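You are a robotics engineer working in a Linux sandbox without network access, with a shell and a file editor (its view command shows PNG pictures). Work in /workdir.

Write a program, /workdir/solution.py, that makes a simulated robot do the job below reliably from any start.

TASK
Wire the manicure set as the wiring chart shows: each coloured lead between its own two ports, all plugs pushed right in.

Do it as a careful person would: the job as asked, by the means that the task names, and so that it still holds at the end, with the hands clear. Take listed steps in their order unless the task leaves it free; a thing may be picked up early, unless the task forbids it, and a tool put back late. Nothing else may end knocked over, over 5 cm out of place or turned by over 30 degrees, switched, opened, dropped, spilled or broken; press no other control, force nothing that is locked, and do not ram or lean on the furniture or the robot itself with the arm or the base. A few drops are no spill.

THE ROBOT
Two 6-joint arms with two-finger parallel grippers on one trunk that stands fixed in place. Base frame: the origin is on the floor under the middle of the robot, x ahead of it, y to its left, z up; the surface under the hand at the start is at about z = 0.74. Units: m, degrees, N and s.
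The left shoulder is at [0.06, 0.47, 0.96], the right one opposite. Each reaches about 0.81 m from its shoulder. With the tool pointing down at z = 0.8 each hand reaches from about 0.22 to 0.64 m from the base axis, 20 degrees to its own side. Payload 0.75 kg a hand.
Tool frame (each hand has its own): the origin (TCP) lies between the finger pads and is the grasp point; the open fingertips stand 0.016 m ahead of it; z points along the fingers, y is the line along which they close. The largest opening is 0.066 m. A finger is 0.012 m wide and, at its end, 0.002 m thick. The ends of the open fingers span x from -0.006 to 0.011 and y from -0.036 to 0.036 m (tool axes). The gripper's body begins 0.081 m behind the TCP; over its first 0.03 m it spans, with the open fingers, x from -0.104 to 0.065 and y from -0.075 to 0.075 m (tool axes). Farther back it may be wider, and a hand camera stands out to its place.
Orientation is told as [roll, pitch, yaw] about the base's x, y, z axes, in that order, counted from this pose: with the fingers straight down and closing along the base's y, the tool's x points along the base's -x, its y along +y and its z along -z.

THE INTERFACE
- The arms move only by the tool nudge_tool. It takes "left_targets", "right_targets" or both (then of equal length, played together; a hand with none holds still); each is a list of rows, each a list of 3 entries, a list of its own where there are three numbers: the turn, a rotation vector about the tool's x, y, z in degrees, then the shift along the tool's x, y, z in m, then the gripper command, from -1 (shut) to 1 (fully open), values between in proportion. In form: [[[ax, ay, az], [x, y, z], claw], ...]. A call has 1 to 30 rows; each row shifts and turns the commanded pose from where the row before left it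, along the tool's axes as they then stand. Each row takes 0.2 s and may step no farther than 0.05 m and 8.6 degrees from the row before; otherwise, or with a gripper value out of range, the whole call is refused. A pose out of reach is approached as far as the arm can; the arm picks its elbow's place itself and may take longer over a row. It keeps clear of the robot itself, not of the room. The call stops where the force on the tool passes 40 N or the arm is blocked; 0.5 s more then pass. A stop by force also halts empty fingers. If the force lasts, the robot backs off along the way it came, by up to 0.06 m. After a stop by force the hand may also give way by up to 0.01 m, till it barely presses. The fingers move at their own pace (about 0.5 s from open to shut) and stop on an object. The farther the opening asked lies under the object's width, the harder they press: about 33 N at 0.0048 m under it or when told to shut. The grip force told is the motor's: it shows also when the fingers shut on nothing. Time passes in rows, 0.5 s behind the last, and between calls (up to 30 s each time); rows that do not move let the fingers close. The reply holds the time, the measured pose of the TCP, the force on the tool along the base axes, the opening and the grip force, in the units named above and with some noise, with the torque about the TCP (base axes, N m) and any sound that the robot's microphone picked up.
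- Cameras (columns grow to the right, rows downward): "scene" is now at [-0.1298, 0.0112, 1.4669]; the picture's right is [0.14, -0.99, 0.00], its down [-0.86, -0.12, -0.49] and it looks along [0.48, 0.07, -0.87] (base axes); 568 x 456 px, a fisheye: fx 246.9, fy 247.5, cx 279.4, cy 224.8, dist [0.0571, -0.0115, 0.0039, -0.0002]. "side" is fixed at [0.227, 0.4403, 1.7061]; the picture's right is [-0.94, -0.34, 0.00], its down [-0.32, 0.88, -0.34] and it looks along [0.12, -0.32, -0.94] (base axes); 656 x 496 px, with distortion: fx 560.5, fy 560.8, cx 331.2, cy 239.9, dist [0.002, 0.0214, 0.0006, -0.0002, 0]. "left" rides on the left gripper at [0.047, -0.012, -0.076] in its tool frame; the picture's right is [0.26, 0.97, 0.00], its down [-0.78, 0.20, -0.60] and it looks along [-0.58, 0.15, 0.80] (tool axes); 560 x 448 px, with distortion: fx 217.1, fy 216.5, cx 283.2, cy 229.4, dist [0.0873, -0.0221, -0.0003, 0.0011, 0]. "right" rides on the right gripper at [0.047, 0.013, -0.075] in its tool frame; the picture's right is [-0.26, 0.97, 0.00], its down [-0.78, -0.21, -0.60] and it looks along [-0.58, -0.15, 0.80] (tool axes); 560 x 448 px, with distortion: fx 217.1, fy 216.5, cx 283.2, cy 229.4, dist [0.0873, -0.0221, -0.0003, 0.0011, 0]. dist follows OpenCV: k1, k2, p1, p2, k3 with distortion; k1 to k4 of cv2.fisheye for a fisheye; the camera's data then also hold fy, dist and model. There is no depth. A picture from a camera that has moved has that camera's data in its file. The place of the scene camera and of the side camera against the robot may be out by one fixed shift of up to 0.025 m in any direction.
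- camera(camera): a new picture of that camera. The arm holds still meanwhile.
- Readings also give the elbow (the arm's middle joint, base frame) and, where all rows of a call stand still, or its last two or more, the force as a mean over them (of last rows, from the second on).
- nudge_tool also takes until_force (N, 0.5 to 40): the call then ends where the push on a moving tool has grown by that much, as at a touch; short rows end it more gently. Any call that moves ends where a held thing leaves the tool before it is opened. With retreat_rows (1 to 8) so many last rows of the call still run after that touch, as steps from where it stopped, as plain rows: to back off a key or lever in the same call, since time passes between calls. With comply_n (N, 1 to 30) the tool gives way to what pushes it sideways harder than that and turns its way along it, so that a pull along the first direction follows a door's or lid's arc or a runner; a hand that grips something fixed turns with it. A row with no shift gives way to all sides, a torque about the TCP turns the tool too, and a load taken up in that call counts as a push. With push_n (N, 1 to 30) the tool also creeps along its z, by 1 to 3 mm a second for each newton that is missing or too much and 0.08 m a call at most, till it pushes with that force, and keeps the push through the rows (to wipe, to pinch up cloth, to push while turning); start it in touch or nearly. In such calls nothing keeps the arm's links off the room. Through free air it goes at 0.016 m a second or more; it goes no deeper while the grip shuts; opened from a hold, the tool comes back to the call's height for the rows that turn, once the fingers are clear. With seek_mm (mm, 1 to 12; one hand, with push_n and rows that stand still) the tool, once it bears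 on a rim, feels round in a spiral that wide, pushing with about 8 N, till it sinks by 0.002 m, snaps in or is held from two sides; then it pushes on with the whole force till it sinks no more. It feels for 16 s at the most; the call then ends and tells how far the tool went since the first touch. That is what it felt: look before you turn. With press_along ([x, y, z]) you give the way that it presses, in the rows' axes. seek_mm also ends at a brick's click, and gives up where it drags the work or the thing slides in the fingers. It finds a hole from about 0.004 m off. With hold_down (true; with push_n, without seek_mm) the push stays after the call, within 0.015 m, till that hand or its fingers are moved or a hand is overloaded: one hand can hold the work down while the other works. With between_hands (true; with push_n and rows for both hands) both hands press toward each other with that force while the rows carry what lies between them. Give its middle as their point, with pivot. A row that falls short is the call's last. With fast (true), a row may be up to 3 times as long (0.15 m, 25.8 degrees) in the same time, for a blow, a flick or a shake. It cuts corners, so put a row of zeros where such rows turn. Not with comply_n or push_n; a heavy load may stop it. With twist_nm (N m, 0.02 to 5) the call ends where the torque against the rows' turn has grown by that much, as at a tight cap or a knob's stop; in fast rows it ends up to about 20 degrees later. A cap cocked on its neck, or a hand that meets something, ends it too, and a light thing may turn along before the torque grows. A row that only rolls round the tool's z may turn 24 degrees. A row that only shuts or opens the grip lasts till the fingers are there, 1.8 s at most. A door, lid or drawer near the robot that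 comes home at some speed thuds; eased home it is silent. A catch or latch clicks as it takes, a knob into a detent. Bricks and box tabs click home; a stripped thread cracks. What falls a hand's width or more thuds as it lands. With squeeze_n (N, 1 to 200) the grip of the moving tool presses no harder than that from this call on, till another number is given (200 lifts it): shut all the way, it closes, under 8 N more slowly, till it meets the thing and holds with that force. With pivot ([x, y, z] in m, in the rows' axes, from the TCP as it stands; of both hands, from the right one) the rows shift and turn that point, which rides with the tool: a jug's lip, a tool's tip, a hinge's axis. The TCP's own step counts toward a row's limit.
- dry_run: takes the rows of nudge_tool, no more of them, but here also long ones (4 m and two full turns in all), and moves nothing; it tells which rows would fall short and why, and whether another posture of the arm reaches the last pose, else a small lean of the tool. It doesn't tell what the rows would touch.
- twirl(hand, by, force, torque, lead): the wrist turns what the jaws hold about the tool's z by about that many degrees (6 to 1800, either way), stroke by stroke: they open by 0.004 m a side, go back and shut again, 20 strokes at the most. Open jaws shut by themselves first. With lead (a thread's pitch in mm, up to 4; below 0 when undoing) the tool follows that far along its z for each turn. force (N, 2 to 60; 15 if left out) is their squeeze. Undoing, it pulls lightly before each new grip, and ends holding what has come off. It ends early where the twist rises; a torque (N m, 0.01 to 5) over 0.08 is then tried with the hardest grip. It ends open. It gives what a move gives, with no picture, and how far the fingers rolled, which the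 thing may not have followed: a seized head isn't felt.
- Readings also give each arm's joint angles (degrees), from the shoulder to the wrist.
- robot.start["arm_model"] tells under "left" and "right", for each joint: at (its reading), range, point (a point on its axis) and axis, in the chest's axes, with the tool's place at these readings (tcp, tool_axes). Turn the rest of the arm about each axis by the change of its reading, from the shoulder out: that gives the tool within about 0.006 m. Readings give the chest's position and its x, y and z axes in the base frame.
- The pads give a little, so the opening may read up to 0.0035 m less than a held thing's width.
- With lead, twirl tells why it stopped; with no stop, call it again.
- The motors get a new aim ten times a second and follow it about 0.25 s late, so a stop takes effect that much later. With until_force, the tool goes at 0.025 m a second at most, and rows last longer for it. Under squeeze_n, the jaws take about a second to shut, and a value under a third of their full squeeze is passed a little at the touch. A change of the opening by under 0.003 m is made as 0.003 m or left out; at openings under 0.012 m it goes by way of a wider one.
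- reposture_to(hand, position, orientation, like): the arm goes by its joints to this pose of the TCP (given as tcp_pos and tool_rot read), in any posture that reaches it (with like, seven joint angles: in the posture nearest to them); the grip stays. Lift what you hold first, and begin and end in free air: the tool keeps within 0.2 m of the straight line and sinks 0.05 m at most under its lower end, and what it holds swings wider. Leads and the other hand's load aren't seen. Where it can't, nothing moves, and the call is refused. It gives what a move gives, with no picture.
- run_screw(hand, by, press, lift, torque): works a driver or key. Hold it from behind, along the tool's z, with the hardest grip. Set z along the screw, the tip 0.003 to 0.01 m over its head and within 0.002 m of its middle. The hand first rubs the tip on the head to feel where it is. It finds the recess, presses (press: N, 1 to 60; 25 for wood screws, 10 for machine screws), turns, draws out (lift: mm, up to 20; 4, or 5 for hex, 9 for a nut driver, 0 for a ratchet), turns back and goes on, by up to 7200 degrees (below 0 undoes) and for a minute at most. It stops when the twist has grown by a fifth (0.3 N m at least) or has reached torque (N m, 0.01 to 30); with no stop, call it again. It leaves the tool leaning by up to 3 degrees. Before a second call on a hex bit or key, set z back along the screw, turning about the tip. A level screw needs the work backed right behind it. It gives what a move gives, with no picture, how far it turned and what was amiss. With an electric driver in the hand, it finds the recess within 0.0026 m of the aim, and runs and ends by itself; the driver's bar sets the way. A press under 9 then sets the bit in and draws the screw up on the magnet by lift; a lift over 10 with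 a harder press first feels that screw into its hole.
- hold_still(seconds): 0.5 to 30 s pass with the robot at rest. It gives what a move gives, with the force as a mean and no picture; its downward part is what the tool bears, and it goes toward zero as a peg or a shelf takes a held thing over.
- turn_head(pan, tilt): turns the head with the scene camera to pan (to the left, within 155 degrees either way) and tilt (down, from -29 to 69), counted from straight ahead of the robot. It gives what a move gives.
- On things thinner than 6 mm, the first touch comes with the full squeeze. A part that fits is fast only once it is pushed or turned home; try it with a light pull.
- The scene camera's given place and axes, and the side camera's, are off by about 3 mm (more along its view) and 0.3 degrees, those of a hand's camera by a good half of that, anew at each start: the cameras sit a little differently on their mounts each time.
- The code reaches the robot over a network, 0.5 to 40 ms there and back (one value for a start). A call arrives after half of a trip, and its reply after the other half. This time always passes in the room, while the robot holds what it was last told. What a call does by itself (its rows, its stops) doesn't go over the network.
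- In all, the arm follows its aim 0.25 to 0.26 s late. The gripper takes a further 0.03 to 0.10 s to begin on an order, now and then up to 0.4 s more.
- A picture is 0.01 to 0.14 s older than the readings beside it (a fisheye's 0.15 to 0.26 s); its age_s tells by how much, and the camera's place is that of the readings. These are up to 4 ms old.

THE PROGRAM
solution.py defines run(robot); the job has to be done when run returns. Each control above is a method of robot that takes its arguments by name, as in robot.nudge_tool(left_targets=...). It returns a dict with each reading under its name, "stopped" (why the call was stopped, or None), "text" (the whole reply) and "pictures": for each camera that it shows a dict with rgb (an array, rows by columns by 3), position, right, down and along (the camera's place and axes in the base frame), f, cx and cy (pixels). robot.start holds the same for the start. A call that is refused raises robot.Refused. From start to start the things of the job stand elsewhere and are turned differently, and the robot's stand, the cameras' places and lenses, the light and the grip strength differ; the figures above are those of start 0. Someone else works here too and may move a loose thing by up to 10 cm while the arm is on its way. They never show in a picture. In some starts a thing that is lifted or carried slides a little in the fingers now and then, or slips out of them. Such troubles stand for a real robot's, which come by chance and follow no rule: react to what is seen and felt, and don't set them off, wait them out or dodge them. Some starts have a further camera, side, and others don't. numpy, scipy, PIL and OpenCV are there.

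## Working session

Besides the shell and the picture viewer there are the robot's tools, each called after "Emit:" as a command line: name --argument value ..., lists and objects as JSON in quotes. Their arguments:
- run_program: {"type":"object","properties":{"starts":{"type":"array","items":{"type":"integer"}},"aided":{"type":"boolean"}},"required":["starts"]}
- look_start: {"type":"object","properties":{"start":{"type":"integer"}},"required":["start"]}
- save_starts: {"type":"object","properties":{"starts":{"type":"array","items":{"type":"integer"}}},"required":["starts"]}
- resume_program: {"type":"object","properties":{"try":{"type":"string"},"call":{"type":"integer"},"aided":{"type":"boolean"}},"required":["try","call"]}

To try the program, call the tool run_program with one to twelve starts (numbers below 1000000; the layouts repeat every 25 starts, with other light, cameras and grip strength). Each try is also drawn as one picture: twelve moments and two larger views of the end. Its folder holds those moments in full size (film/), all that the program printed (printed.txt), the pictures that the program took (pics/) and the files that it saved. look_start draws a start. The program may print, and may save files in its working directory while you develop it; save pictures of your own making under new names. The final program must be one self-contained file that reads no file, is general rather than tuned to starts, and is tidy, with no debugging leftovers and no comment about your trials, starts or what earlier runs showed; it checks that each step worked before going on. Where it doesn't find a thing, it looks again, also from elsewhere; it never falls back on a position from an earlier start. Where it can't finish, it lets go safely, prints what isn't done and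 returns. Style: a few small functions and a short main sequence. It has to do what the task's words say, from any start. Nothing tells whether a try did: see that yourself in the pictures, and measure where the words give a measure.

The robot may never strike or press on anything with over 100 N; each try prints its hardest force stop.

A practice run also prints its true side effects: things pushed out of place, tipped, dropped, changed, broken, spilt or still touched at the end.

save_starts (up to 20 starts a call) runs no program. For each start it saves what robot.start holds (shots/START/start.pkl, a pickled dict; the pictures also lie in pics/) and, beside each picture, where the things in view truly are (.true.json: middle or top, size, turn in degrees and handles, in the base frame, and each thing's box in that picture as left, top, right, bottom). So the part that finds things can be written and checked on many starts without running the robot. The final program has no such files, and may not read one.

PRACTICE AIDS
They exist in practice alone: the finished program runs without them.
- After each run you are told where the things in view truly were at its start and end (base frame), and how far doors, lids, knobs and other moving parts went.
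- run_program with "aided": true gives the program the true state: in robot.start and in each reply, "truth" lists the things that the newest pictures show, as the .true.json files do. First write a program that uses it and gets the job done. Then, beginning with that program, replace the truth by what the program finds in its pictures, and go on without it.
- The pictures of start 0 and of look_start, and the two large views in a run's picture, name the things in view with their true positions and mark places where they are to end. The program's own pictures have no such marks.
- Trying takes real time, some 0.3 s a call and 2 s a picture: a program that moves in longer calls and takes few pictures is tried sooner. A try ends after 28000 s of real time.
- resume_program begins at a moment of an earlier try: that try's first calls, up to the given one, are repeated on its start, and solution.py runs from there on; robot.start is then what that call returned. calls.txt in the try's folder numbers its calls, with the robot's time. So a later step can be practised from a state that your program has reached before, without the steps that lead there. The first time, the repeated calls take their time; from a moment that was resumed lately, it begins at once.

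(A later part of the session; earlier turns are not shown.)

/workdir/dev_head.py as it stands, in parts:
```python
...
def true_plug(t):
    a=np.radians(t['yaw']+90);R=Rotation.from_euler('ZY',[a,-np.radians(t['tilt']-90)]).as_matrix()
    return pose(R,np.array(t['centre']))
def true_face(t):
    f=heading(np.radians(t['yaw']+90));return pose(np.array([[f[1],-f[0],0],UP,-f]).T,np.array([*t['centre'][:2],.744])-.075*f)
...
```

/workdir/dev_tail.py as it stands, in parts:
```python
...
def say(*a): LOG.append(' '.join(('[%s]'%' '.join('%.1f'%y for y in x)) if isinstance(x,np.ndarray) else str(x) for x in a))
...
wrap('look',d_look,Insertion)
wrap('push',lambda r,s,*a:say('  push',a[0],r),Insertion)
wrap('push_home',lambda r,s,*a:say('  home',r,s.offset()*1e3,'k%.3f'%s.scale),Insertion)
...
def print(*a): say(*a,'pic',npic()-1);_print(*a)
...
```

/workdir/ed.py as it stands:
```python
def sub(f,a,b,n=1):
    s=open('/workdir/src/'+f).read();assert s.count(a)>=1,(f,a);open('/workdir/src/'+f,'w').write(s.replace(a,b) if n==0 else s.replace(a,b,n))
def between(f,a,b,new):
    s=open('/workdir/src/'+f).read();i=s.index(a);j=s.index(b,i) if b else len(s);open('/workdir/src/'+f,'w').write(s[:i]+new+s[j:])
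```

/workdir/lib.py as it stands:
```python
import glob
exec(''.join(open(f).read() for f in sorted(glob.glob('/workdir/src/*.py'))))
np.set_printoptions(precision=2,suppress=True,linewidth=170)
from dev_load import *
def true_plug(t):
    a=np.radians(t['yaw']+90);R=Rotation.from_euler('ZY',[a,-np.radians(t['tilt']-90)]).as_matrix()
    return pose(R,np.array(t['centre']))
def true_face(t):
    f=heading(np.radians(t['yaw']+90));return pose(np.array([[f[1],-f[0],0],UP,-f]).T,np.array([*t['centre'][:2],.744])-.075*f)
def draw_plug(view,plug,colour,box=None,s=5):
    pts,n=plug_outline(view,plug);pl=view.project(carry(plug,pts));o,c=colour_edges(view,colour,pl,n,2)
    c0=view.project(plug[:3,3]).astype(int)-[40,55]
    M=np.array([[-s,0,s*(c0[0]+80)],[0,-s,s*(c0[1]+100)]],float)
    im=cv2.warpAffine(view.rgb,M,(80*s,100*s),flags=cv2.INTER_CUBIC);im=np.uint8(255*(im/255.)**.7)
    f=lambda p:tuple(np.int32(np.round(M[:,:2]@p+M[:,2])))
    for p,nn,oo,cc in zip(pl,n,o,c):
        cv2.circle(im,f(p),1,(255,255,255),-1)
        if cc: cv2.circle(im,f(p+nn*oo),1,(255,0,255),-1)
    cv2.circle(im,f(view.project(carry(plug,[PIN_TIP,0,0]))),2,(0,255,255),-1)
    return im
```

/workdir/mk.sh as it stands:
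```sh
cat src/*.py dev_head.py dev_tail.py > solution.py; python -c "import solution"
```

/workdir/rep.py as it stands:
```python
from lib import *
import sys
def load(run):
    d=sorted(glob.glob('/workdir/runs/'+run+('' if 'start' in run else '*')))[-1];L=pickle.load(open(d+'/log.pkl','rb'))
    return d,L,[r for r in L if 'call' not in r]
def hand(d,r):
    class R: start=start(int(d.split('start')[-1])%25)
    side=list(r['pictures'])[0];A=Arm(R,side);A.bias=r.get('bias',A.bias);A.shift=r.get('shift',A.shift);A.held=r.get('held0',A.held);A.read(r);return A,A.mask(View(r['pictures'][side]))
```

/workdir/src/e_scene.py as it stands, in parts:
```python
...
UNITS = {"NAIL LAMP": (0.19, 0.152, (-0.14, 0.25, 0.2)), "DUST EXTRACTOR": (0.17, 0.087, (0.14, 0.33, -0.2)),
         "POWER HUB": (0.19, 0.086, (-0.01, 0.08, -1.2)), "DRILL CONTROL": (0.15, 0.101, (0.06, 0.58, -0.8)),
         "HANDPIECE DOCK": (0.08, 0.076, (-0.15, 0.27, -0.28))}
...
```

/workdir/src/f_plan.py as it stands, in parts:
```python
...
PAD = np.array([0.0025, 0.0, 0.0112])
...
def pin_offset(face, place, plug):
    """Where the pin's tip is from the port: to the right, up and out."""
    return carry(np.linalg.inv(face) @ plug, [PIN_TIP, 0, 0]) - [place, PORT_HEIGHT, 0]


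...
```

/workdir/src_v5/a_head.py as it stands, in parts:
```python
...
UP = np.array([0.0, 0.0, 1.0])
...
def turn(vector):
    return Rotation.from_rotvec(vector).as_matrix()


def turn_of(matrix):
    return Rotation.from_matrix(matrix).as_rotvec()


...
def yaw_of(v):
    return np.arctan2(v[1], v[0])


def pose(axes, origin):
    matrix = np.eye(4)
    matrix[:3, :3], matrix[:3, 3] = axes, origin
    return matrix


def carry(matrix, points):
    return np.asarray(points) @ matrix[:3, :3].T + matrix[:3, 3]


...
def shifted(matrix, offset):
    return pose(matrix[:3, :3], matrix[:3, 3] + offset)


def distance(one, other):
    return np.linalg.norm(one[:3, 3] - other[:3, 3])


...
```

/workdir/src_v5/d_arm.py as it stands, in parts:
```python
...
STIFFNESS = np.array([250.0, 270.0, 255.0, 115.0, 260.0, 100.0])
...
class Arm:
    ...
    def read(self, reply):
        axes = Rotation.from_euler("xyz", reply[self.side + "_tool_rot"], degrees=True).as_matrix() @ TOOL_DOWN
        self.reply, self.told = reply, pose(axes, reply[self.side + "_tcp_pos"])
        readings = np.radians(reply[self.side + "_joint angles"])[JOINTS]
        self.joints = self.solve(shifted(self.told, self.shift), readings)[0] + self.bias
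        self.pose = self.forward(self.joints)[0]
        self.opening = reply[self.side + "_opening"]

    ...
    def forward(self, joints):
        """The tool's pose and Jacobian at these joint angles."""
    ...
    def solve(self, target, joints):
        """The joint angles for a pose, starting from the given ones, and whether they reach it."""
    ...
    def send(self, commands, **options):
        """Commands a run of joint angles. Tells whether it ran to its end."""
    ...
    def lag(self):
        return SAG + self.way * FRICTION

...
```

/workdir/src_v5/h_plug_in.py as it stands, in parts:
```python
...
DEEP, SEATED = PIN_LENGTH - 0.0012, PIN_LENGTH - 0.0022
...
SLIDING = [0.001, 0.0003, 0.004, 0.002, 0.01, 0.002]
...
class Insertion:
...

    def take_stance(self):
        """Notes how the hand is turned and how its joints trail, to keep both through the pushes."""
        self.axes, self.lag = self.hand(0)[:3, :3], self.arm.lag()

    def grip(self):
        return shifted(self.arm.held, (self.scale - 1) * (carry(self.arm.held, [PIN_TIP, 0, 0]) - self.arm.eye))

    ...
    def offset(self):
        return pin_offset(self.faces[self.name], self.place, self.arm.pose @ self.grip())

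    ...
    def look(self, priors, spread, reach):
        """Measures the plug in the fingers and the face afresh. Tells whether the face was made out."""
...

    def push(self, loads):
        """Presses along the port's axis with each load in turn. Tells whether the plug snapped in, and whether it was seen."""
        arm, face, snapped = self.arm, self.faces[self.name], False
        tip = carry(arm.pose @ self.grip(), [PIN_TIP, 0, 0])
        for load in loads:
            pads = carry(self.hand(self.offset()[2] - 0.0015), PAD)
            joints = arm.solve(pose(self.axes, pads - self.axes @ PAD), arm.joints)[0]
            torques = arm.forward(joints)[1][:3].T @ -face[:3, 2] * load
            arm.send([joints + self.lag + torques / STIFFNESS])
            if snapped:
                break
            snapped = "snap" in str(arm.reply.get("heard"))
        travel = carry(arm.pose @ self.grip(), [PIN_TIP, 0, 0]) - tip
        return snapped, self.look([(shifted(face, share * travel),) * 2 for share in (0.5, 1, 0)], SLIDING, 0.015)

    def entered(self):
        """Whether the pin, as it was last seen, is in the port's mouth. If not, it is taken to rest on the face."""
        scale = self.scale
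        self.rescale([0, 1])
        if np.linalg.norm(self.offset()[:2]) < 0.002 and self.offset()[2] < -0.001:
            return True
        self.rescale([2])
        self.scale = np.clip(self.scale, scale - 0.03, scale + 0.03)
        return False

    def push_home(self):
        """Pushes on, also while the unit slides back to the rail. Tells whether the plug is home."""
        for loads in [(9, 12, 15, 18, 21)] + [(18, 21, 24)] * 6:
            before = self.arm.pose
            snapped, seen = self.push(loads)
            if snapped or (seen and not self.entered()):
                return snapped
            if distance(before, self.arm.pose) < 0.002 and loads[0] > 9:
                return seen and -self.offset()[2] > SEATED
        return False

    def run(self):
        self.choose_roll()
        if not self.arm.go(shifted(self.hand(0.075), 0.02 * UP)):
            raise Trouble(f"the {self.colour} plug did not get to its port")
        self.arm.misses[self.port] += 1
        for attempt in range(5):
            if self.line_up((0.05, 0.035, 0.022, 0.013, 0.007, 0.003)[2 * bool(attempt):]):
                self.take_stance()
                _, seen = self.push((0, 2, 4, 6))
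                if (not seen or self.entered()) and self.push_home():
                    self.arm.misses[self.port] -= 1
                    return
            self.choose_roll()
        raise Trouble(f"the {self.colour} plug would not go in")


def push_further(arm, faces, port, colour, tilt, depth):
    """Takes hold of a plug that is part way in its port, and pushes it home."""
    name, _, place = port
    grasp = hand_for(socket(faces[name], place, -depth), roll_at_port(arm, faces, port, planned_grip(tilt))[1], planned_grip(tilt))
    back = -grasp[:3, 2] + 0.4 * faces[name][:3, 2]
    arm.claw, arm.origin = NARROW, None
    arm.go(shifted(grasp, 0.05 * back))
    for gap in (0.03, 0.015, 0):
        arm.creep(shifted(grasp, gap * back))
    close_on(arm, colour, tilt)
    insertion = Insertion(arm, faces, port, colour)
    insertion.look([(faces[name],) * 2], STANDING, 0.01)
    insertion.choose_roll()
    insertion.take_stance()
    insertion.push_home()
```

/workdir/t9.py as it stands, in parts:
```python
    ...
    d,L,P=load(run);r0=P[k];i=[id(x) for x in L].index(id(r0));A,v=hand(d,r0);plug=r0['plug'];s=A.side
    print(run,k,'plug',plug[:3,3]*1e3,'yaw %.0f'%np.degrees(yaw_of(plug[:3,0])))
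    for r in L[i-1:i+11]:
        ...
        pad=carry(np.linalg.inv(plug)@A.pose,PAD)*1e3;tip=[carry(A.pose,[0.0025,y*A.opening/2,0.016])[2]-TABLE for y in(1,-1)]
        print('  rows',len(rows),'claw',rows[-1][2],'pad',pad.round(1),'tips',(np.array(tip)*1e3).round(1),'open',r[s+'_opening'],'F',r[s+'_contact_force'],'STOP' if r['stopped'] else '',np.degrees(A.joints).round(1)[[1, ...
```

```bash
cd /workdir; awk '/PORT 0 yellow call [0-9]* pic 75/,/pic 94/' runs/027_start53/dev.txt | grep -v stopped | cut -c1-140 | tail -16; awk '/PORT 0 yellow call [0-9]* pic 66/,/PORT M/' runs/027_start66/dev.txt | grep -v stopped | cut -c1-140 | tail -44;  awk '/PORT 0 yellow call [0-9]* pic 67/,/pic 85/' runs/027_start57/dev.txt | grep -v stopped | cut -c1-140 | tail -10
```

```text
  look 79 [-0.1 -5.6 51.9] true [0.4 -6.0 50.9] 90 s0.43 m0.98 a5 g [6.6 -0.6 16.5] 30 k0.990 F11 r-20 e137 w24
  look 80 [0.7 -1.9 36.3] true [1.7 -3.4 34.9] 89 s0.44 m0.95 a7 g [6.7 -0.5 16.6] 30 k0.990 F12 r-20 e133 w23
  look 81 [0.6 0.9 23.2] true [0.5 -0.4 21.9] 89 s0.44 m0.96 a7 g [6.5 -0.5 16.4] 30 k0.990 F13 r-20 e130 w23
  look 82 [-0.6 -1.7 13.7] true [-0.4 -2.4 12.9] 89 s0.48 m0.89 a8 g [7.0 -0.7 16.1] 31 k0.990 F11 r-20 e128 w23
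  look 83 [-0.4 -0.3 6.6] true [-0.2 -1.0 5.9] 90 s0.47 m0.86 a12 g [7.0 -0.3 16.2] 30 k0.990 F12 r-20 e127 w23
  look 84 [1.3 0.3 2.5] true [1.2 -1.0 1.9] 90 s0.51 m0.86 a14 g [6.6 -0.5 16.5] 30 k0.990 F13 r-20 e126 w23
  lined True
  look 85 [0.1 1.0 -3.3] true [0.8 0.3 -5.1] 93 s0.52 m0.91 a15 g [7.1 -0.4 16.2] 26 k0.990 F23 r-20 e124 w23
  push (0, 2, 4, 6) (False, np.True_)
  look 86 [0.4 3.1 -8.1] true [-3.2 -0.8 -4.3] 81 s0.39 m0.91 a13 g [8.3 -0.5 14.9] 30 k1.005 F38 r-20 e118 w24
  push (9, 12, 15, 18, 21) (False, np.True_)
  look 87 [1.1 1.1 -10.9] true [-2.6 0.1 -4.4] 83 s0.45 m0.90 a13 g [13.2 -0.8 13.0] 27 k1.051 F2 r-20 e117 w24
  push (18, 21, 24) (False, np.True_)
Trouble: the yellow plug is not in the fingers pic 88
 scanned
PORT 0 yellow call 289 pic 94
 took 69 left tilt 30 0.0125 [-1.6 -1.6 -4.7] [0.4 -0.5] s0.47 off [0.5 -0.6 4.6]
  look 70 [2.2 -0.8 50.1] true [2.3 -1.0 49.5] 90 s0.44 m0.96 a8 g [2.2 -2.2 17.4] 30 k0.990 F12 r-20 e137 w20
  look 71 [-0.3 -1.7 35.7] true [-1.0 -2.0 35.0] 90 s0.45 m0.89 a8 g [2.1 -2.0 17.7] 29 k0.990 F13 r-20 e134 w20
  look 72 [-0.5 -0.8 23.0] true [-0.4 -1.4 22.0] 89 s0.43 m0.94 a7 g [2.2 -2.1 17.1] 30 k0.990 F13 r-20 e130 w20
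  look 73 [0.2 -0.1 12.7] true [-0.1 -1.4 11.9] 89 s0.47 m0.75 a9 g [2.4 -1.9 17.1] 30 k0.990 F13 r-20 e128 w20
  look 74 [-0.5 -0.6 7.4] true [-0.5 -1.4 6.8] 89 s0.45 m0.53 a10 g [2.5 -2.1 16.5] 30 k0.990 F13 r-20 e127 w20
  look 75 [0.4 0.5 3.0] true [0.1 -0.4 1.9] 89 s0.44 m0.62 a12 g [2.2 -2.0 16.8] 29 k0.990 F12 r-20 e126 w20
  lined True
  look 76 [-0.1 0.8 -3.5] true [0.2 0.4 -4.2] 91 s0.44 m0.56 a14 g [2.4 -2.1 17.1] 27 k0.990 F22 r-20 e124 w21
  push (0, 2, 4, 6) (False, np.True_)
  look 77 [-0.4 3.5 -8.0] true [-3.0 -0.8 -5.0] 81 s0.33 m0.89 a13 g [1.9 -2.2 16.7] 30 k1.003 F24 r-20 e119 w21
  push (9, 12, 15, 18, 21) (False, np.True_)
  look 78 [1.4 -2.4 -13.7] true [-3.0 -0.8 -5.0] 81 s0.39 m0.90 a13 g [8.3 -2.2 15.2] 33 k1.058 F32 r-20 e118 w21
  push (18, 21, 24) (False, np.True_)
Trouble: the yellow plug is not in the fingers pic 79
 scanned
PORT 0 yellow call 263 pic 85
 inspect 85 l NAIL  m0.94 a23 depth None s0.81
 sight 86 [518.5 518.2 747.3] yaw 15 pitch 0 moved [-1.2 -1.2 0.2] s0.76
 sight 87 [517.8 518.0 748.0] yaw 16 pitch -0 moved [-0.8 -0.2 0.7] s0.74
 took 88 left tilt 30 0.0122 [-6.9 -1.6 -6.7] [-1.1 0.1] s0.39 off [6.1 -2.7 7.5]
  look 89 [-1.6 -8.8 52.3] true [-2.9 -9.3 51.8] 87 s0.51 m0.89 a11 g [7.6 -1.6 17.0] 30 k0.990 F12 r10 e128 w19
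  look 90 [-0.7 -3.2 36.7] true [-2.0 -3.4 36.7] 89 s0.50 m0.79 a14 g [8.3 -1.7 17.1] 31 k0.990 F12 r10 e126 w18
  look 91 [-0.3 0.2 22.8] true [-1.3 0.0 22.5] 90 s0.52 m0.86 a16 g [8.2 -1.4 16.7] 31 k0.990 F12 r10 e124 w18
  look 92 [1.3 -0.7 12.8] true [0.6 -2.0 12.7] 90 s0.52 m0.90 a16 g [8.1 -1.9 16.9] 31 k0.990 F12 r10 e122 w18
  look 93 [-0.6 0.0 7.1] true [-1.4 -1.0 7.2] 90 s0.48 m0.91 a15 g [8.2 -1.3 16.8] 31 k0.990 F12 r10 e120 w18
  look 94 [0.2 -0.7 2.3] true [-0.4 -2.0 2.3] 90 s0.52 m0.91 a15 g [8.1 -1.3 16.9] 30 k0.990 F15 r10 e119 w18
  lined True
  look 95 [0.0 0.4 -3.1] true [-0.4 -0.2 -2.8] 92 s0.52 m0.89 a14 g [8.1 -1.5 17.4] 28 k0.990 F20 r10 e117 w19
  push (0, 2, 4, 6) (False, np.True_)
   ! 297 ['heard: snap']
Trouble: the yellow plug is not in the fingers pic 96
 scanned
PORT 0 yellow call 316 pic 102
 inspect 102 l NAIL  m0.93 a21 depth 7.8 s0.76
  look 103 [0.4 1.3 -7.9] true [0.1 -0.3 -8.8] 94 s0.48 m0.85 a12 g [-1.2 -1.7 12.2] 14 k0.990 F6 r0 e108 w31
  look 104 [0.2 0.6 -8.2] true [-0.7 -0.5 -8.7] 84 s0.47 m0.84 a12 g [-0.9 -1.2 13.1] 20 k0.990 F6 r10 e103 w38
  push (9, 12, 15, 18, 21) (False, np.True_)
  look 105 [-0.1 -0.2 -9.2] true [-0.5 -0.5 -9.8] 84 s0.48 m0.86 a12 g [0.2 -1.3 13.1] 20 k0.998 F32 r10 e103 w37
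  push (18, 21, 24) (False, np.True_)
  home True [0.0 -0.0 -8.9] k0.995
 further
 inspect 106 l NAIL  m0.93 a20 depth 10.1 s0.74
PORT M HANDP call 339 pic 107
  look 75 [0.6 -0.7 7.1] true [0.7 -2.0 5.3] 90 s0.47 m0.58 a13 g [5.4 -3.3 16.8] 30 k0.990 F12 r-20 e116 w30
  look 76 [0.4 0.0 2.5] true [0.5 -1.0 1.3] 90 s0.49 m0.58 a14 g [5.5 -3.4 16.8] 29 k0.990 F13 r-20 e114 w31
  lined True
  look 77 [-0.1 1.0 -3.1] true [0.9 -0.6 -4.7] 91 s0.53 m0.11 a14 g [5.7 -3.2 16.8] 26 k0.990 F16 r-20 e112 w31
  push (0, 2, 4, 6) (False, np.True_)
  look 78 [-0.4 4.4 -9.3] true [-4.5 -1.2 -3.8] 75 s0.35 m0.88 a13 g [6.6 -3.1 17.3] 32 k1.006 F20 r-20 e106 w32
  push (9, 12, 15, 18, 21) (False, np.True_)
Trouble: the yellow plug is not in the fingers pic 79
 scanned
PORT 0 yellow call 259 pic 85
```

```bash
cd /workdir; cat > t18.py <<'E'
from rep import *
for run,k,n in eval(sys.argv[1]):
    d,L,P=load(run);r0=P[k];i=[id(x) for x in L].index(id(r0));A,v=hand(d,r0);face=r0['face'];place=r0['port'][2];s=A.side;H0=A.pose;name=r0['port'][0].lower()
    print(run,k);u0=None
    for r in L[i:i+n]:
        if 'call' not in r:
            u=[t for t in r['truth'] if t['name']==name];t=min([t for t in r['truth'] if t['name']==r0['colour']+' plug'] or [None],key=lambda t:t and np.linalg.norm(t['centre']-H0[:3,3]))
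            if u and t:
                f=true_face(u[0]);u0=f if u0 is None else u0;p=true_plug(t)
                print('     pic: port moved',((carry(np.linalg.inv(u0)@f,[place,0,0])-[place,0,0])*1e3).round(1),'yaw %.0f'%(u[0]['yaw']+90),'plug yaw %.0f tilt %.0f'%(t['yaw']+90,t['tilt']),'pin',(pin_offset(f,place,p)*1e3).round(1))
            continue
        A.read(r);rel=face[:3,:3].T
        print('  pad',(rel@(carry(A.pose,PAD)-carry(H0,PAD))*1e3).round(1),'rot',np.degrees(rel@turn_of(A.pose[:3,:3]@H0[:3,:3].T)).round(1),'F',(rel@r[s+'_contact_force']).round(0),'STOP' if r['stopped'] else '',r.get('heard') or '')
E
python t18.py "[('027_start53',84,16),('027_start57',76,12),('026_start35',136,16),('026_start47',66,16)]"
```

```text
027_start53 84
     pic: port moved [0. 0. 0.] yaw 1 plug yaw 1 tilt 90 pin [ 1.2 -1.   1.9]
  pad [-1.6 -0.  -2.5] rot [-1.   0.3 -0.1] F [ 3.  4. 11.]  
  pad [-1.3  0.2 -4.6] rot [-1.3 -0.1 -0.2] F [ 3.  6. 15.]  
  pad [-0.9 -0.6 -6.2] rot [-1.2 -0.4 -0.1] F [ 4.  6. 15.]  
  pad [-0.8 -0.5 -7.3] rot [-1.4 -0.6 -0.1] F [ 3.  7. 21.]  
     pic: port moved [0. 0. 0.] yaw 1 plug yaw 0 tilt 93 pin [ 0.8  0.3 -5.1]
  pad [-0.3  0.4 -9.9] rot [-1.2 -0.3  0.2] F [ 3.  6. 22.]  
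  pad [  0.4   2.7 -14.7] rot [-1.1 -0.4 -0.1] F [ 2.  5. 21.]  
  pad [  1.1   3.7 -21.2] rot [-0.8 -0.2  0.1] F [ 4.  3. 20.]  
  pad [  1.3   4.2 -27.7] rot [-0.7 -0.2  0. ] F [ 4.  4. 23.]  
  pad [  1.6   3.6 -31.6] rot [-0.8 -0.7  0. ] F [ 5. 10. 36.]  
     pic: port moved [  4.6   0.  -20.7] yaw 6 plug yaw 5 tilt 81 pin [-3.2 -0.8 -4.3]
  pad [  1.8   3.5 -32.2] rot [-0.9 -0.5  0.1] F [ 1. 10. 36.]  
  pad [  1.8   4.1 -34.6] rot [-1.  -0.5 -0. ] F [ 4.  9. 33.]  
  pad [  1.9   4.  -34.8] rot [-1.5 -0.8 -0.1] F [1. 1. 1.] STOP 
     pic: port moved [  4.6   0.  -20.7] yaw 6 plug yaw 6 tilt 83 pin [-2.6  0.1 -4.4]
027_start57 76
     pic: port moved [0. 0. 0.] yaw -2 plug yaw -2 tilt 90 pin [ 0.5 -1.   1.3]
  pad [-0.   0.9 -1.9] rot [-0.6  0.1  0. ] F [ 5.  4. 11.]  
  pad [-0.1  0.2 -3.4] rot [-0.5  0.   0.3] F [ 3.  6. 12.]  
  pad [-0.2  0.1 -4.6] rot [-0.7 -0.1  0.4] F [ 5.  5. 18.]  
  pad [ 0.3  0.3 -5.4] rot [-0.8  0.1  0.3] F [ 2.  4. 15.]  
     pic: port moved [0. 0. 0.] yaw -2 plug yaw -1 tilt 91 pin [ 0.9 -0.6 -4.7]
  pad [ 0.8  1.1 -7.8] rot [-0.7 -0.2  0. ] F [ 4.  4. 22.]  
  pad [  0.7   3.4 -12. ] rot [-0.3 -0.2  0.2] F [ 6.  6. 22.]  
  pad [  1.8   5.1 -18.7] rot [-0.3 -0.2 -0. ] F [ 5.  2. 20.]  
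  pad [  1.8   6.9 -26.7] rot [ 0.3 -0.3  0.2] F [ 6.  2. 19.]  
  pad [  3.2   8.7 -36.8] rot [ 0.6 -0.2 -0. ] F [ 6.  3. 19.]  
     pic: port moved [  6.    0.  -29.6] yaw 5 plug yaw 6 tilt 75 pin [-4.5 -1.2 -3.8]
026_start35 136
     pic: port moved [0. 0. 0.] yaw 9 plug yaw 10 tilt 90 pin [-0.  -1.   4.1]
  pad [ 0.3  0.7 -1. ] rot [-0.4  0.2  0.6] F [11.  3. 18.]  
  pad [ 0.5  1.4 -3.6] rot [-0.3  0.3  0.5] F [10.  3. 20.]  
  pad [ 0.3  1.7 -5.3] rot [-0.8  0.3  0.5] F [10.  5. 19.]  
  pad [ 0.1  1.5 -6.2] rot [-0.9  0.3  0.5] F [14.  4. 27.]  
     pic: port moved [0. 0. 0.] yaw 9 plug yaw 10 tilt 89 pin [ 0.1 -0.4 -3. ]
  pad [-0.2  1.6 -8.5] rot [-0.7  0.3  0.4] F [ 3.  4. 11.]  
  pad [ -1.2   2.  -10.4] rot [-0.8  0.2  0.4] F [11.  2. 31.]  
  pad [ -2.7   2.5 -12.5] rot [-0.5  0.5  0.3] F [11.  2. 32.]  
  pad [ -4.3   3.2 -14.8] rot [-0.4  0.6  0.1] F [ 9. -0. 33.]  
  pad [ -5.3   4.4 -16.7] rot [-0.2  0.7 -0.1] F [10. -0. 32.]  
     pic: port moved [-7.5  0.  -7.4] yaw 5 plug yaw 11 tilt 85 pin [ 1.2 -0.1 -4.6]
  pad [ -5.6   4.8 -17.3] rot [-0.3  0.4  0.1] F [10. -2. 33.]  
  pad [ -7.1   5.1 -19.9] rot [-0.4  0.5  0.2] F [ 9. -2. 32.]  
  pad [ -9.3   6.7 -22.7] rot [-0.2  0.5 -0. ] F [ 7. -2. 34.]  
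     pic: port moved [-11.3   0.  -13.3] yaw 3 plug yaw 10 tilt 81 pin [ 1.2  0.2 -5.3]
026_start47 66
     pic: port moved [-0.  0. -0.] yaw 2 plug yaw 2 tilt 90 pin [ 1.4 -1.   3.9]
  pad [-1.8  1.  -1.9] rot [ 0.2  0.4 -0.2] F [ 3.  5. 11.]  
  pad [-1.4  1.3 -4.4] rot [ 0.4  0.2 -0.4] F [ 4.  3. 18.]  
  pad [-1.7  0.9 -6.5] rot [ 0.4  0.  -0.3] F [ 5.  5. 21.]  
  pad [-1.8  1.  -6.9] rot [ 0.3  0.  -0.3] F [ 3.  7. 22.]  
     pic: port moved [-0.  0. -0.] yaw 2 plug yaw 2 tilt 89 pin [-0.3 -0.4 -2.2]
  pad [-1.3  1.3 -8.8] rot [ 0.1  0.1 -0.5] F [ 5.  3. 25.]  
  pad [ -0.2   2.1 -12.7] rot [ 0.4  0.2 -0.2] F [ 6.  0. 21.]  
  pad [  1.6   2.6 -18.6] rot [ 0.8  0.2 -0.2] F [ 6.  1. 24.]  
  pad [  1.9   3.  -23.6] rot [ 0.7  0.  -0.3] F [ 6.  2. 30.]  
  pad [  1.8   2.7 -25.7] rot [ 0.3 -0.6  0. ] F [ -3.   1. -11.] STOP 
     pic: port moved [  4.5   0.  -14.7] yaw 6 plug yaw 2 tilt 85 pin [-0.9 -0.1 -4.4]
  pad [  2.1   2.5 -26. ] rot [ 0.1  0.  -0.3] F [ 2.  6. 37.]  
  pad [  2.1   2.5 -26.3] rot [ 0.1 -0.2 -0.4] F [-1.  1. -2.] STOP 
  pad [  2.4   2.8 -28.9] rot [ 0.1  0.2 -0.2] F [-1.  2. -4.] STOP 
     pic: port moved [  4.5   0.  -14.7] yaw 6 plug yaw 4 tilt 85 pin [-1.7 -0.1 -5.4]
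```

```bash
cd /workdir; cp -r src src_v6; python - <<'E'
from ed import *
between('h_plug_in.py','    def take_stance','    def grip(self)','''    def take_stance(self, load):
        """Notes how the hand is turned against the face and how its joints trail, to keep both through the pushes."""
        self.axes = turn(-UP * yaw_of(self.faces[self.name][:3, 2])) @ self.hand(0)[:3, :3]
        self.lag, self.steer, self.load = self.arm.lag(), np.zeros(3), load

''')
between('h_plug_in.py','    def push(self','    def entered','''    def press(self):
        """Presses along the port's axis, and steers the pads back as they stray from it. Tells whether the plug snapped in.

        The load is raised for the next press unless the hand made good way, as it does while the unit slides.
        """
        arm, face, gap = self.arm, self.faces[self.name], self.offset()[2]
        pads, axes = carry(self.hand(gap - 0.0015), PAD), turn(UP * yaw_of(face[:3, 2])) @ self.axes
        joints = arm.solve(pose(axes, pads + face[:3, :3] @ self.steer - axes @ PAD), arm.joints)[0]
        torques = arm.forward(joints)[1][:3].T @ -face[:3, 2] * self.load
        arm.send([joints + self.lag + torques / STIFFNESS])
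        stray, snapped = (carry(arm.pose, PAD) - pads) @ face[:3, :3], "snap" in str(arm.reply.get("heard"))
        self.steer = np.clip(self.steer - stray * [0.3, 0.7, 0], -0.007, 0.007)
        if snapped or gap - self.offset()[2] < 0.0035:
            self.load += 2 if self.load < 12 else 3
        return snapped

    def push(self, top):
        """Presses on up to a load, for a short way at most. Tells whether the plug snapped in, and whether it was seen."""
        face, start, snapped = self.faces[self.name], self.arm.pose, False
        while self.load <= top and distance(start, self.arm.pose) < 0.01 and not snapped:
            snapped = self.press()
        if snapped:
            self.press()
        travel = carry(self.arm.pose, PAD) - carry(start, PAD)
        return snapped, self.look([(shifted(face, share * travel),) * 2 for share in (0.5, 1, 0)], SLIDING, 0.015)

''')
between('h_plug_in.py','        for loads in [(9','    def run(self)','''        for _ in range(10):
            before = self.arm.pose
            snapped, seen = self.push(24)
            if snapped or (seen and not self.entered()):
                return snapped
            if distance(before, self.arm.pose) < 0.002:
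                return seen and -self.offset()[2] > SEATED
            self.load = min(self.load, 18)
        return False

''')
sub('h_plug_in.py','''                self.take_stance()
                _, seen = self.push((0, 2, 4, 6))''','''                self.take_stance(0)
                _, seen = self.push(6)''')
sub('h_plug_in.py','insertion.take_stance()','insertion.take_stance(8)')
s=open('dev_tail.py').read().replace("say('  push',a[0],r)","say('  push to',s.load,r,'steer',s.steer*1e3)");open('dev_tail.py','w').write(s)
E
sh mk.sh; cat > t19.py <<'E'
from rep import *
W=[]
for d in sorted(glob.glob('runs/'+sys.argv[1])):
    d,L,P=load(d[5:]);first={};last={}
    for r in P:
        for t in r['truth'] or []:
            if t['name'].upper() in UNITS: first.setdefault(t['name'],t);last[t['name']]=t
    rail=max(t['centre'][0] for t in last.values())
    W+=[(round(1e3*np.linalg.norm(np.subtract(last[n]['centre'],first[n]['centre']))),last[n]['yaw']-first[n]['yaw'],round(1e3*(rail-first[n]['centre'][0])),round(1e3*(last[n]['centre'][1]-first[n]['centre'][1])),n[:5],d[14:]) for n in first]
print(sorted(W)[-6:]);print(sorted(W,key=lambda w:w[2])[-6:]);print(sorted(W,key=lambda w:abs(w[3]))[-5:]);print(sorted(W,key=lambda w:abs(w[1]))[-3:])
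E
python t19.py '02[124567]_*'
```

```text
[(32, 9.0, 42, -1, 'nail ', '022_start7'), (33, 6.0, 35, 2, 'dust ', '025_start23'), (35, 0.0, 34, -8, 'drill', '022_start6'), (38, 2.0, 38, -4, 'handp', '025_start13'), (40, -4.0, 39, -8, 'drill', '022_start5'), (44, 2.0, 44, -5, 'handp', '024_start19')]
[(40, -4.0, 39, -8, 'drill', '022_start5'), (11, 1.0, 39, -3, 'handp', '026_start13'), (32, 9.0, 42, -1, 'nail ', '022_start7'), (31, 9.0, 42, 0, 'nail ', '024_start7'), (31, 9.0, 42, 3, 'nail ', '027_start57'), (44, 2.0, 44, -5, 'handp', '024_start19')]
[(28, 6.0, 26, -10, 'handp', '026_start42'), (27, -1.0, 25, 10, 'nail ', '027_start53'), (27, -3.0, 37, -11, 'drill', '024_start22'), (31, 0.0, 37, -12, 'drill', '026_start47'), (30, 0.0, 27, -13, 'power', '024_start18')]
[(24, 9.0, 31, -1, 'nail ', '026_start42'), (31, 9.0, 42, 3, 'nail ', '027_start57'), (9, 14.0, 11, -9, 'drill', '021_start3')]
```

Emit:
run_program --starts '[35,47,57,66,42,23,40,14]' --aided true

```text
start 35: the program ran to its end; ended at 566 s after 550 calls; force stops 15, the hardest at 40 N; side effects: none; picture: runs/028_start35/film.png
truly, at the start (base frame, m): yellow lead middle [0.305, 0.277, 0.742]; yellow plug middle [0.391, 0.474, 0.747], turned -75.0 degrees; yellow plug middle [0.479, 0.146, 0.747], turned -80.0 degrees; blue lead middle [0.316, 0.291, 0.743]; blue plug middle [0.389, 0.379, 0.747], turned -77.0 degrees; blue plug middle [0.42, 0.243, 0.747], turned -77.0 degrees; green lead middle [0.341, 0.151, 0.744]; green plug middle [0.441, 0.204, 0.747], turned -92.0 degrees; green plug middle [0.44, 0.094, 0.747], turned -91.0 degrees; red lead middle [0.289, -0.154, 0.743]; red plug middle [0.373, -0.077, 0.747], turned -76.0 degrees; red plug middle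 [0.399, -0.184, 0.747], turned -76.0 degrees; drill control middle [0.59, -0.076, 0.79], turned -83.0 degrees; power hub middle [0.598, 0.123, 0.783], turned -89.0 degrees; handpiece dock middle [0.593, -0.229, 0.848], turned -83.0 degrees; dust extractor middle [0.602, 0.331, 0.784], turned -88.0 degrees
truly, at the end (base frame, m): yellow lead middle [0.392, 0.282, 0.753]; yellow plug middle [0.511, 0.477, 0.78], turned -79.0 degrees; yellow plug middle [0.515, 0.126, 0.78], turned -91.0 degrees; blue lead middle [0.424, 0.236, 0.765]; blue plug middle [0.515, 0.292, 0.78], turned -87.0 degrees; blue plug middle [0.516, 0.185, 0.78], turned -89.0 degrees; green lead middle [0.42, -0.165, 0.759]; green plug middle [0.517, -0.11, 0.78], turned -92.0 degrees; green plug middle [0.514, -0.23, 0.78], turned -86.0 degrees; red lead middle [0.419, 0.017, 0.76]; red plug middle [0.514, 0.066, 0.78], turned -91.0 degrees; red plug middle [0.517, -0.03, 0.78], turned -90.0 degrees; nail lamp middle [0.592, 0.541, 0.816], turned -81.0 degrees; dust extractor middle [0.602, 0.331, 0.784], turned -87.0 degrees
All plugs are in.
cpu 103 tries 10

start 47: the program ran to its end; ended at 570 s after 541 calls; force stops 14, the hardest at 40 N; side effects: none; picture: runs/028_start47/film.png
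truly, at the start (base frame, m): yellow lead middle [0.39, 0.36, 0.742]; yellow plug middle [0.502, 0.541, 0.747], turned -84.0 degrees; yellow plug middle [0.535, 0.203, 0.747], turned -84.0 degrees; blue lead middle [0.408, 0.348, 0.743]; blue plug middle [0.516, 0.386, 0.747], turned -108.0 degrees; blue plug middle [0.472, 0.253, 0.747], turned -108.0 degrees; green lead middle [0.375, 0.109, 0.743]; green plug middle [0.468, 0.173, 0.747], turned -84.0 degrees; green plug middle [0.479, 0.064, 0.747], turned -84.0 degrees; red lead middle [0.312, -0.071, 0.743]; red plug middle [0.42, -0.038, 0.747], turned -102.0 degrees; red plug middle [0.397, -0.145, 0.747], turned -102.0 degrees; drill control middle [0.619, -0.042, 0.79], turned -97.0 degrees; dust extractor middle [0.639, 0.378, 0.784], turned -94.0 degrees; handpiece dock middle [0.655, -0.18, 0.848], turned -90.0 degrees; power hub middle [0.655, 0.165, 0.783], turned -90.0 degrees
truly, at the end (base frame, m): yellow lead middle [0.441, 0.345, 0.752]; yellow plug middle [0.563, 0.538, 0.78], turned -86.0 degrees; yellow plug middle [0.566, 0.165, 0.779], turned -90.0 degrees; blue lead middle [0.469, 0.284, 0.762]; blue plug middle [0.548, 0.348, 0.78], turned -93.0 degrees; blue plug middle [0.567, 0.224, 0.78], turned -90.0 degrees; green lead middle [0.463, -0.126, 0.759]; green plug middle [0.552, -0.077, 0.78], turned -99.0 degrees; green plug middle [0.567, -0.18, 0.78], turned -90.0 degrees; red lead middle [0.468, 0.058, 0.759]; red plug middle [0.567, 0.105, 0.78], turned -90.0 degrees; red plug middle [0.563, 0.001, 0.78], turned -96.0 degrees; dust extractor middle [0.639, 0.378, 0.784], turned -93.0 degrees; nail lamp middle [0.647, 0.596, 0.816], turned -84.0 degrees
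All plugs are in.
cpu 103 tries 10

start 57: the program ran to its end; ended at 575 s after 552 calls; force stops 20, the hardest at 40 N; side effects: none; picture: runs/028_start57/film.png
truly, at the start (base frame, m): yellow lead middle [0.33, 0.311, 0.742]; yellow plug middle [0.431, 0.499, 0.747], turned -81.0 degrees; yellow plug middle [0.483, 0.163, 0.747], turned -81.0 degrees; blue lead middle [0.38, 0.339, 0.743]; blue plug middle [0.491, 0.367, 0.747], turned -113.0 degrees; blue plug middle [0.435, 0.239, 0.747], turned -113.0 degrees; green lead middle [0.405, 0.055, 0.743]; green plug middle [0.508, 0.102, 0.747], turned -94.0 degrees; green plug middle [0.5, -0.008, 0.747], turned -94.0 degrees; red lead middle [0.397, -0.132, 0.743]; red plug middle [0.503, -0.09, 0.747], turned -97.0 degrees; red plug middle [0.489, -0.199, 0.747], turned -97.0 degrees; drill control middle [0.632, -0.036, 0.79], turned -85.0 degrees; nail lamp middle [0.614, 0.583, 0.816], turned -92.0 degrees; dust extractor middle [0.639, 0.37, 0.784], turned -93.0 degrees; power hub middle [0.634, 0.157, 0.783], turned -91.0 degrees
truly, at the end (base frame, m): yellow lead middle [0.429, 0.34, 0.754]; yellow plug middle [0.562, 0.526, 0.78], turned -83.0 degrees; yellow plug middle [0.546, 0.156, 0.78], turned -91.0 degrees; blue lead middle [0.467, 0.278, 0.762]; blue plug middle [0.566, 0.334, 0.78], turned -89.0 degrees; blue plug middle [0.546, 0.216, 0.78], turned -90.0 degrees; green lead middle [0.467, -0.132, 0.759]; green plug middle [0.566, -0.076, 0.78], turned -92.0 degrees; green plug middle [0.56, -0.195, 0.78], turned -92.0 degrees; red lead middle [0.46, 0.045, 0.76]; red plug middle [0.546, 0.097, 0.78], turned -92.0 degrees; red plug middle [0.567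, 0.004, 0.78], turned -92.0 degrees; nail lamp middle [0.644, 0.587, 0.816], turned -83.0 degrees; dust extractor middle [0.655, 0.37, 0.784], turned -89.0 degrees
Trouble: the red plug sits badly in the fingers
All plugs are in.
cpu 106 tries 11

start 66: the program ran to its end; ended at 490 s after 456 calls; force stops 11, the hardest at 40 N; side effects: none; picture: runs/028_start66/film.png
truly, at the start (base frame, m): yellow lead middle [0.326, 0.316, 0.742]; yellow plug middle [0.444, 0.493, 0.747], turned -84.0 degrees; yellow plug middle [0.466, 0.154, 0.747], turned -86.0 degrees; blue lead middle [0.327, 0.362, 0.745]; blue plug middle [0.442, 0.392, 0.747], turned -110.0 degrees; blue plug middle [0.381, 0.266, 0.747], turned -110.0 degrees; green lead middle [0.311, 0.021, 0.743]; green plug middle [0.412, 0.073, 0.747], turned -92.0 degrees; green plug middle [0.408, -0.037, 0.747], turned -92.0 degrees; red lead middle [0.363, -0.121, 0.743]; red plug middle [0.467, -0.076, 0.747], turned -96.0 degrees; red plug middle [0.456, -0.185, 0.747], turned -96.0 degrees; nail lamp middle [0.573, 0.549, 0.816], turned -83.0 degrees; dust extractor middle [0.584, 0.33, 0.784], turned -87.0 degrees; drill control middle [0.6, -0.083, 0.791], turned -95.0 degrees; power hub middle [0.605, 0.115, 0.783], turned -90.0 degrees
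truly, at the end (base frame, m): yellow lead middle [0.38, 0.291, 0.753]; yellow plug middle [0.494, 0.487, 0.78], turned -83.0 degrees; yellow plug middle [0.516, 0.114, 0.78], turned -90.0 degrees; blue lead middle [0.425, 0.226, 0.761]; blue plug middle [0.512, 0.288, 0.78], turned -84.0 degrees; blue plug middle [0.516, 0.174, 0.78], turned -90.0 degrees; green lead middle [0.414, -0.168, 0.76]; green plug middle [0.507, -0.114, 0.78], turned -95.0 degrees; green plug middle [0.513, -0.232, 0.78], turned -97.0 degrees; red lead middle [0.418, 0.011, 0.759]; red plug middle [0.517, 0.054, 0.78], turned -90.0 degrees; red plug middle [0.514, -0.035, 0.78], turned -93.0 degrees; nail lamp middle [0.575, 0.548, 0.816], turned -82.0 degrees; dust extractor middle [0.598, 0.333, 0.784], turned -84.0 degrees
All plugs are in.
cpu 93 tries 10

start 42: the program ran to its end; ended at 478 s after 459 calls; force stops 10, the hardest at 40 N; side effects: none; picture: runs/028_start42/film.png
truly, at the start (base frame, m): yellow lead middle [0.308, 0.329, 0.739]; yellow plug middle [0.478, 0.458, 0.747], turned -106.0 degrees; yellow plug middle [0.386, 0.131, 0.747], turned -106.0 degrees; blue lead middle [0.325, 0.239, 0.743]; blue plug middle [0.405, 0.321, 0.747], turned -82.0 degrees; blue plug middle [0.424, 0.182, 0.747], turned -82.0 degrees; green lead middle [0.4, -0.058, 0.743]; green plug middle [0.445, 0.046, 0.747], turned -53.0 degrees; green plug middle [0.512, -0.042, 0.747], turned -53.0 degrees; red lead middle [0.306, -0.125, 0.742]; red plug middle [0.41, -0.08, 0.747], turned -95.0 degrees; red plug middle [0.4, -0.189, 0.747], turned -95.0 degrees; drill control middle [0.655, -0.085, 0.79], turned -90.0 degrees; handpiece dock middle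 [0.63, -0.237, 0.848], turned -96.0 degrees; dust extractor middle [0.655, 0.325, 0.784], turned -90.0 degrees; power hub middle [0.648, 0.124, 0.783], turned -86.0 degrees
truly, at the end (base frame, m): yellow lead middle [0.438, 0.307, 0.753]; yellow plug middle [0.564, 0.485, 0.78], turned -89.0 degrees; yellow plug middle [0.566, 0.128, 0.78], turned -91.0 degrees; blue lead middle [0.476, 0.236, 0.761]; blue plug middle [0.566, 0.29, 0.78], turned -91.0 degrees; blue plug middle [0.565, 0.187, 0.78], turned -88.0 degrees; green lead middle [0.46, -0.167, 0.76]; green plug middle [0.567, -0.125, 0.78], turned -90.0 degrees; green plug middle [0.546, -0.228, 0.78], turned -96.0 degrees; red lead middle [0.47, 0.008, 0.76]; red plug middle [0.566, 0.068, 0.78], turned -91.0 degrees; red plug middle [0.566, -0.046, 0.78], turned -87.0 degrees; nail lamp middle [0.651, 0.54, 0.816], turned -87.0 degrees
All plugs are in.
cpu 94 tries 10

start 23: the program ran to its end; ended at 462 s after 451 calls; force stops 4, the hardest at 40 N; side effects: none; picture: runs/028_start23/film.png
truly, at the start (base frame, m): yellow lead middle [0.289, 0.203, 0.742]; yellow plug middle [0.4, 0.385, 0.747], turned -84.0 degrees; yellow plug middle [0.435, 0.047, 0.747], turned -84.0 degrees; blue lead middle [0.34, 0.197, 0.743]; blue plug middle [0.413, 0.285, 0.747], turned -77.0 degrees; blue plug middle [0.444, 0.148, 0.747], turned -77.0 degrees; green lead middle [0.314, -0.136, 0.744]; green plug middle [0.372, -0.039, 0.747], turned -61.0 degrees; green plug middle [0.429, -0.136, 0.747], turned -61.0 degrees; red lead middle [0.287, -0.117, 0.744]; red plug middle [0.395, -0.085, 0.747], turned -101.0 degrees; red plug middle [0.372, -0.191, 0.747], turned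 -104.0 degrees; dust extractor middle [0.571, 0.22, 0.784], turned -94.0 degrees; nail lamp middle [0.568, 0.428, 0.816], turned -90.0 degrees; power hub middle [0.581, 0.015, 0.783], turned -93.0 degrees; drill control middle [0.594, -0.186, 0.79], turned -88.0 degrees
truly, at the end (base frame, m): yellow lead middle [0.363, 0.195, 0.753]; yellow plug middle [0.483, 0.375, 0.78], turned -89.0 degrees; yellow plug middle [0.497, 0.017, 0.78], turned -91.0 degrees; blue lead middle [0.401, 0.131, 0.763]; blue plug middle [0.484, 0.188, 0.78], turned -94.0 degrees; blue plug middle [0.498, 0.077, 0.78], turned -91.0 degrees; green lead middle [0.417, -0.271, 0.76]; green plug middle [0.516, -0.229, 0.78], turned -89.0 degrees; green plug middle [0.512, -0.329, 0.78], turned -102.0 degrees; red lead middle [0.409, -0.099, 0.76]; red plug middle [0.496, -0.043, 0.78], turned -92.0 degrees; red plug middle [0.515, -0.149, 0.78], turned -87.0 degrees; nail lamp middle [0.571, 0.427, 0.816], turned -88.0 degrees; handpiece dock middle [0.599, -0.348, 0.848], turned -102.0 degrees; dust extractor middle [0.575, 0.218, 0.784], turned -93.0 degrees
All plugs are in.
cpu 91 tries 10

start 40: the program ran to its end; ended at 488 s after 459 calls; force stops 10, the hardest at 40 N; side effects: none; picture: runs/028_start40/film.png
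truly, at the start (base frame, m): yellow lead middle [0.291, 0.254, 0.742]; yellow plug middle [0.354, 0.458, 0.747], turned -70.0 degrees; yellow plug middle [0.47, 0.138, 0.747], turned -70.0 degrees; blue lead middle [0.332, 0.262, 0.743]; blue plug middle [0.429, 0.323, 0.747], turned -96.0 degrees; blue plug middle [0.414, 0.183, 0.747], turned -96.0 degrees; green lead middle [0.32, -0.024, 0.744]; green plug middle [0.429, 0.001, 0.747], turned -107.0 degrees; green plug middle [0.401, -0.104, 0.747], turned -105.0 degrees; red lead middle [0.305, -0.125, 0.743]; red plug middle [0.391, -0.051, 0.747], turned -83.0 degrees; red plug middle [0.414, -0.161, 0.747], turned -79.0 degrees; drill control middle [0.605, -0.135, 0.79], turned -90.0 degrees; power hub middle [0.591, 0.065, 0.783], turned -92.0 degrees; dust extractor middle [0.573, 0.276, 0.784], turned -94.0 degrees; handpiece dock middle [0.591, -0.287, 0.848], turned -96.0 degrees
truly, at the end (base frame, m): yellow lead middle [0.381, 0.252, 0.753]; yellow plug middle [0.508, 0.435, 0.78], turned -92.0 degrees; yellow plug middle [0.503, 0.067, 0.78], turned -92.0 degrees; blue lead middle [0.419, 0.183, 0.761]; blue plug middle [0.514, 0.238, 0.78], turned -87.0 degrees; blue plug middle [0.504, 0.127, 0.78], turned -91.0 degrees; green lead middle [0.418, -0.226, 0.76]; green plug middle [0.517, -0.175, 0.78], turned -90.0 degrees; green plug middle [0.514, -0.284, 0.78], turned -95.0 degrees; red lead middle [0.412, -0.045, 0.766]; red plug middle [0.517, -0.095, 0.78], turned 91.0 degrees; red plug middle [0.501, 0.008, 0.779], turned 85.0 degrees; nail lamp middle [0.598, 0.484, 0.816], turned -90.0 degrees; dust extractor middle [0.602, 0.278, 0.784], turned -87.0 degrees; handpiece dock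 middle [0.603, -0.29, 0.848], turned -94.0 degrees
All plugs are in.
cpu 91 tries 10

start 14: the program ran to its end; ended at 552 s after 530 calls; force stops 11, the hardest at 40 N; side effects: none; picture: runs/028_start14/film.png
truly, at the start (base frame, m): yellow lead middle [0.314, 0.357, 0.742]; yellow plug middle [0.443, 0.526, 0.747], turned -90.0 degrees; yellow plug middle [0.442, 0.186, 0.747], turned -90.0 degrees; blue lead middle [0.252, 0.275, 0.743]; blue plug middle [0.341, 0.346, 0.747], turned -90.0 degrees; blue plug middle [0.343, 0.206, 0.747], turned -88.0 degrees; green lead middle [0.297, 0.038, 0.743]; green plug middle [0.385, 0.109, 0.747], turned -80.0 degrees; green plug middle [0.404, 0.001, 0.747], turned -80.0 degrees; red lead middle [0.312, -0.178, 0.743]; red plug middle [0.409, -0.12, 0.747], turned -88.0 degrees; red plug middle [0.412, -0.23, 0.747], turned -88.0 degrees; dust extractor middle [0.605, 0.325, 0.784], turned -90.0 degrees; power hub middle [0.573, 0.122, 0.783], turned -86.0 degrees; drill control middle [0.576, -0.085, 0.79], turned -91.0 degrees; nail lamp middle [0.583, 0.533, 0.816], turned -95.0 degrees
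truly, at the end (base frame, m): yellow lead middle [0.38, 0.294, 0.752]; yellow plug middle [0.492, 0.49, 0.78], turned -95.0 degrees; yellow plug middle [0.501, 0.105, 0.78], turned -79.0 degrees; blue lead middle [0.415, 0.225, 0.762]; blue plug middle [0.516, 0.289, 0.78], turned -90.0 degrees; blue plug middle [0.489, 0.164, 0.78], turned -79.0 degrees; green lead middle [0.418, -0.175, 0.76]; green plug middle [0.514, -0.128, 0.78], turned -94.0 degrees; green plug middle [0.516, -0.225, 0.78], turned -90.0 degrees; red lead middle [0.418, -0.001, 0.768]; red plug middle [0.516, -0.049, 0.78], turned 89.0 degrees; red plug middle [0.512, 0.047, 0.78], turned 99.0 degrees; nail lamp middle [0.584, 0.533, 0.816], turned -94.0 degrees; dust extractor middle [0.606, 0.325, 0.784], turned -90.0 degrees
All plugs are in.
cpu 97 tries 10
```

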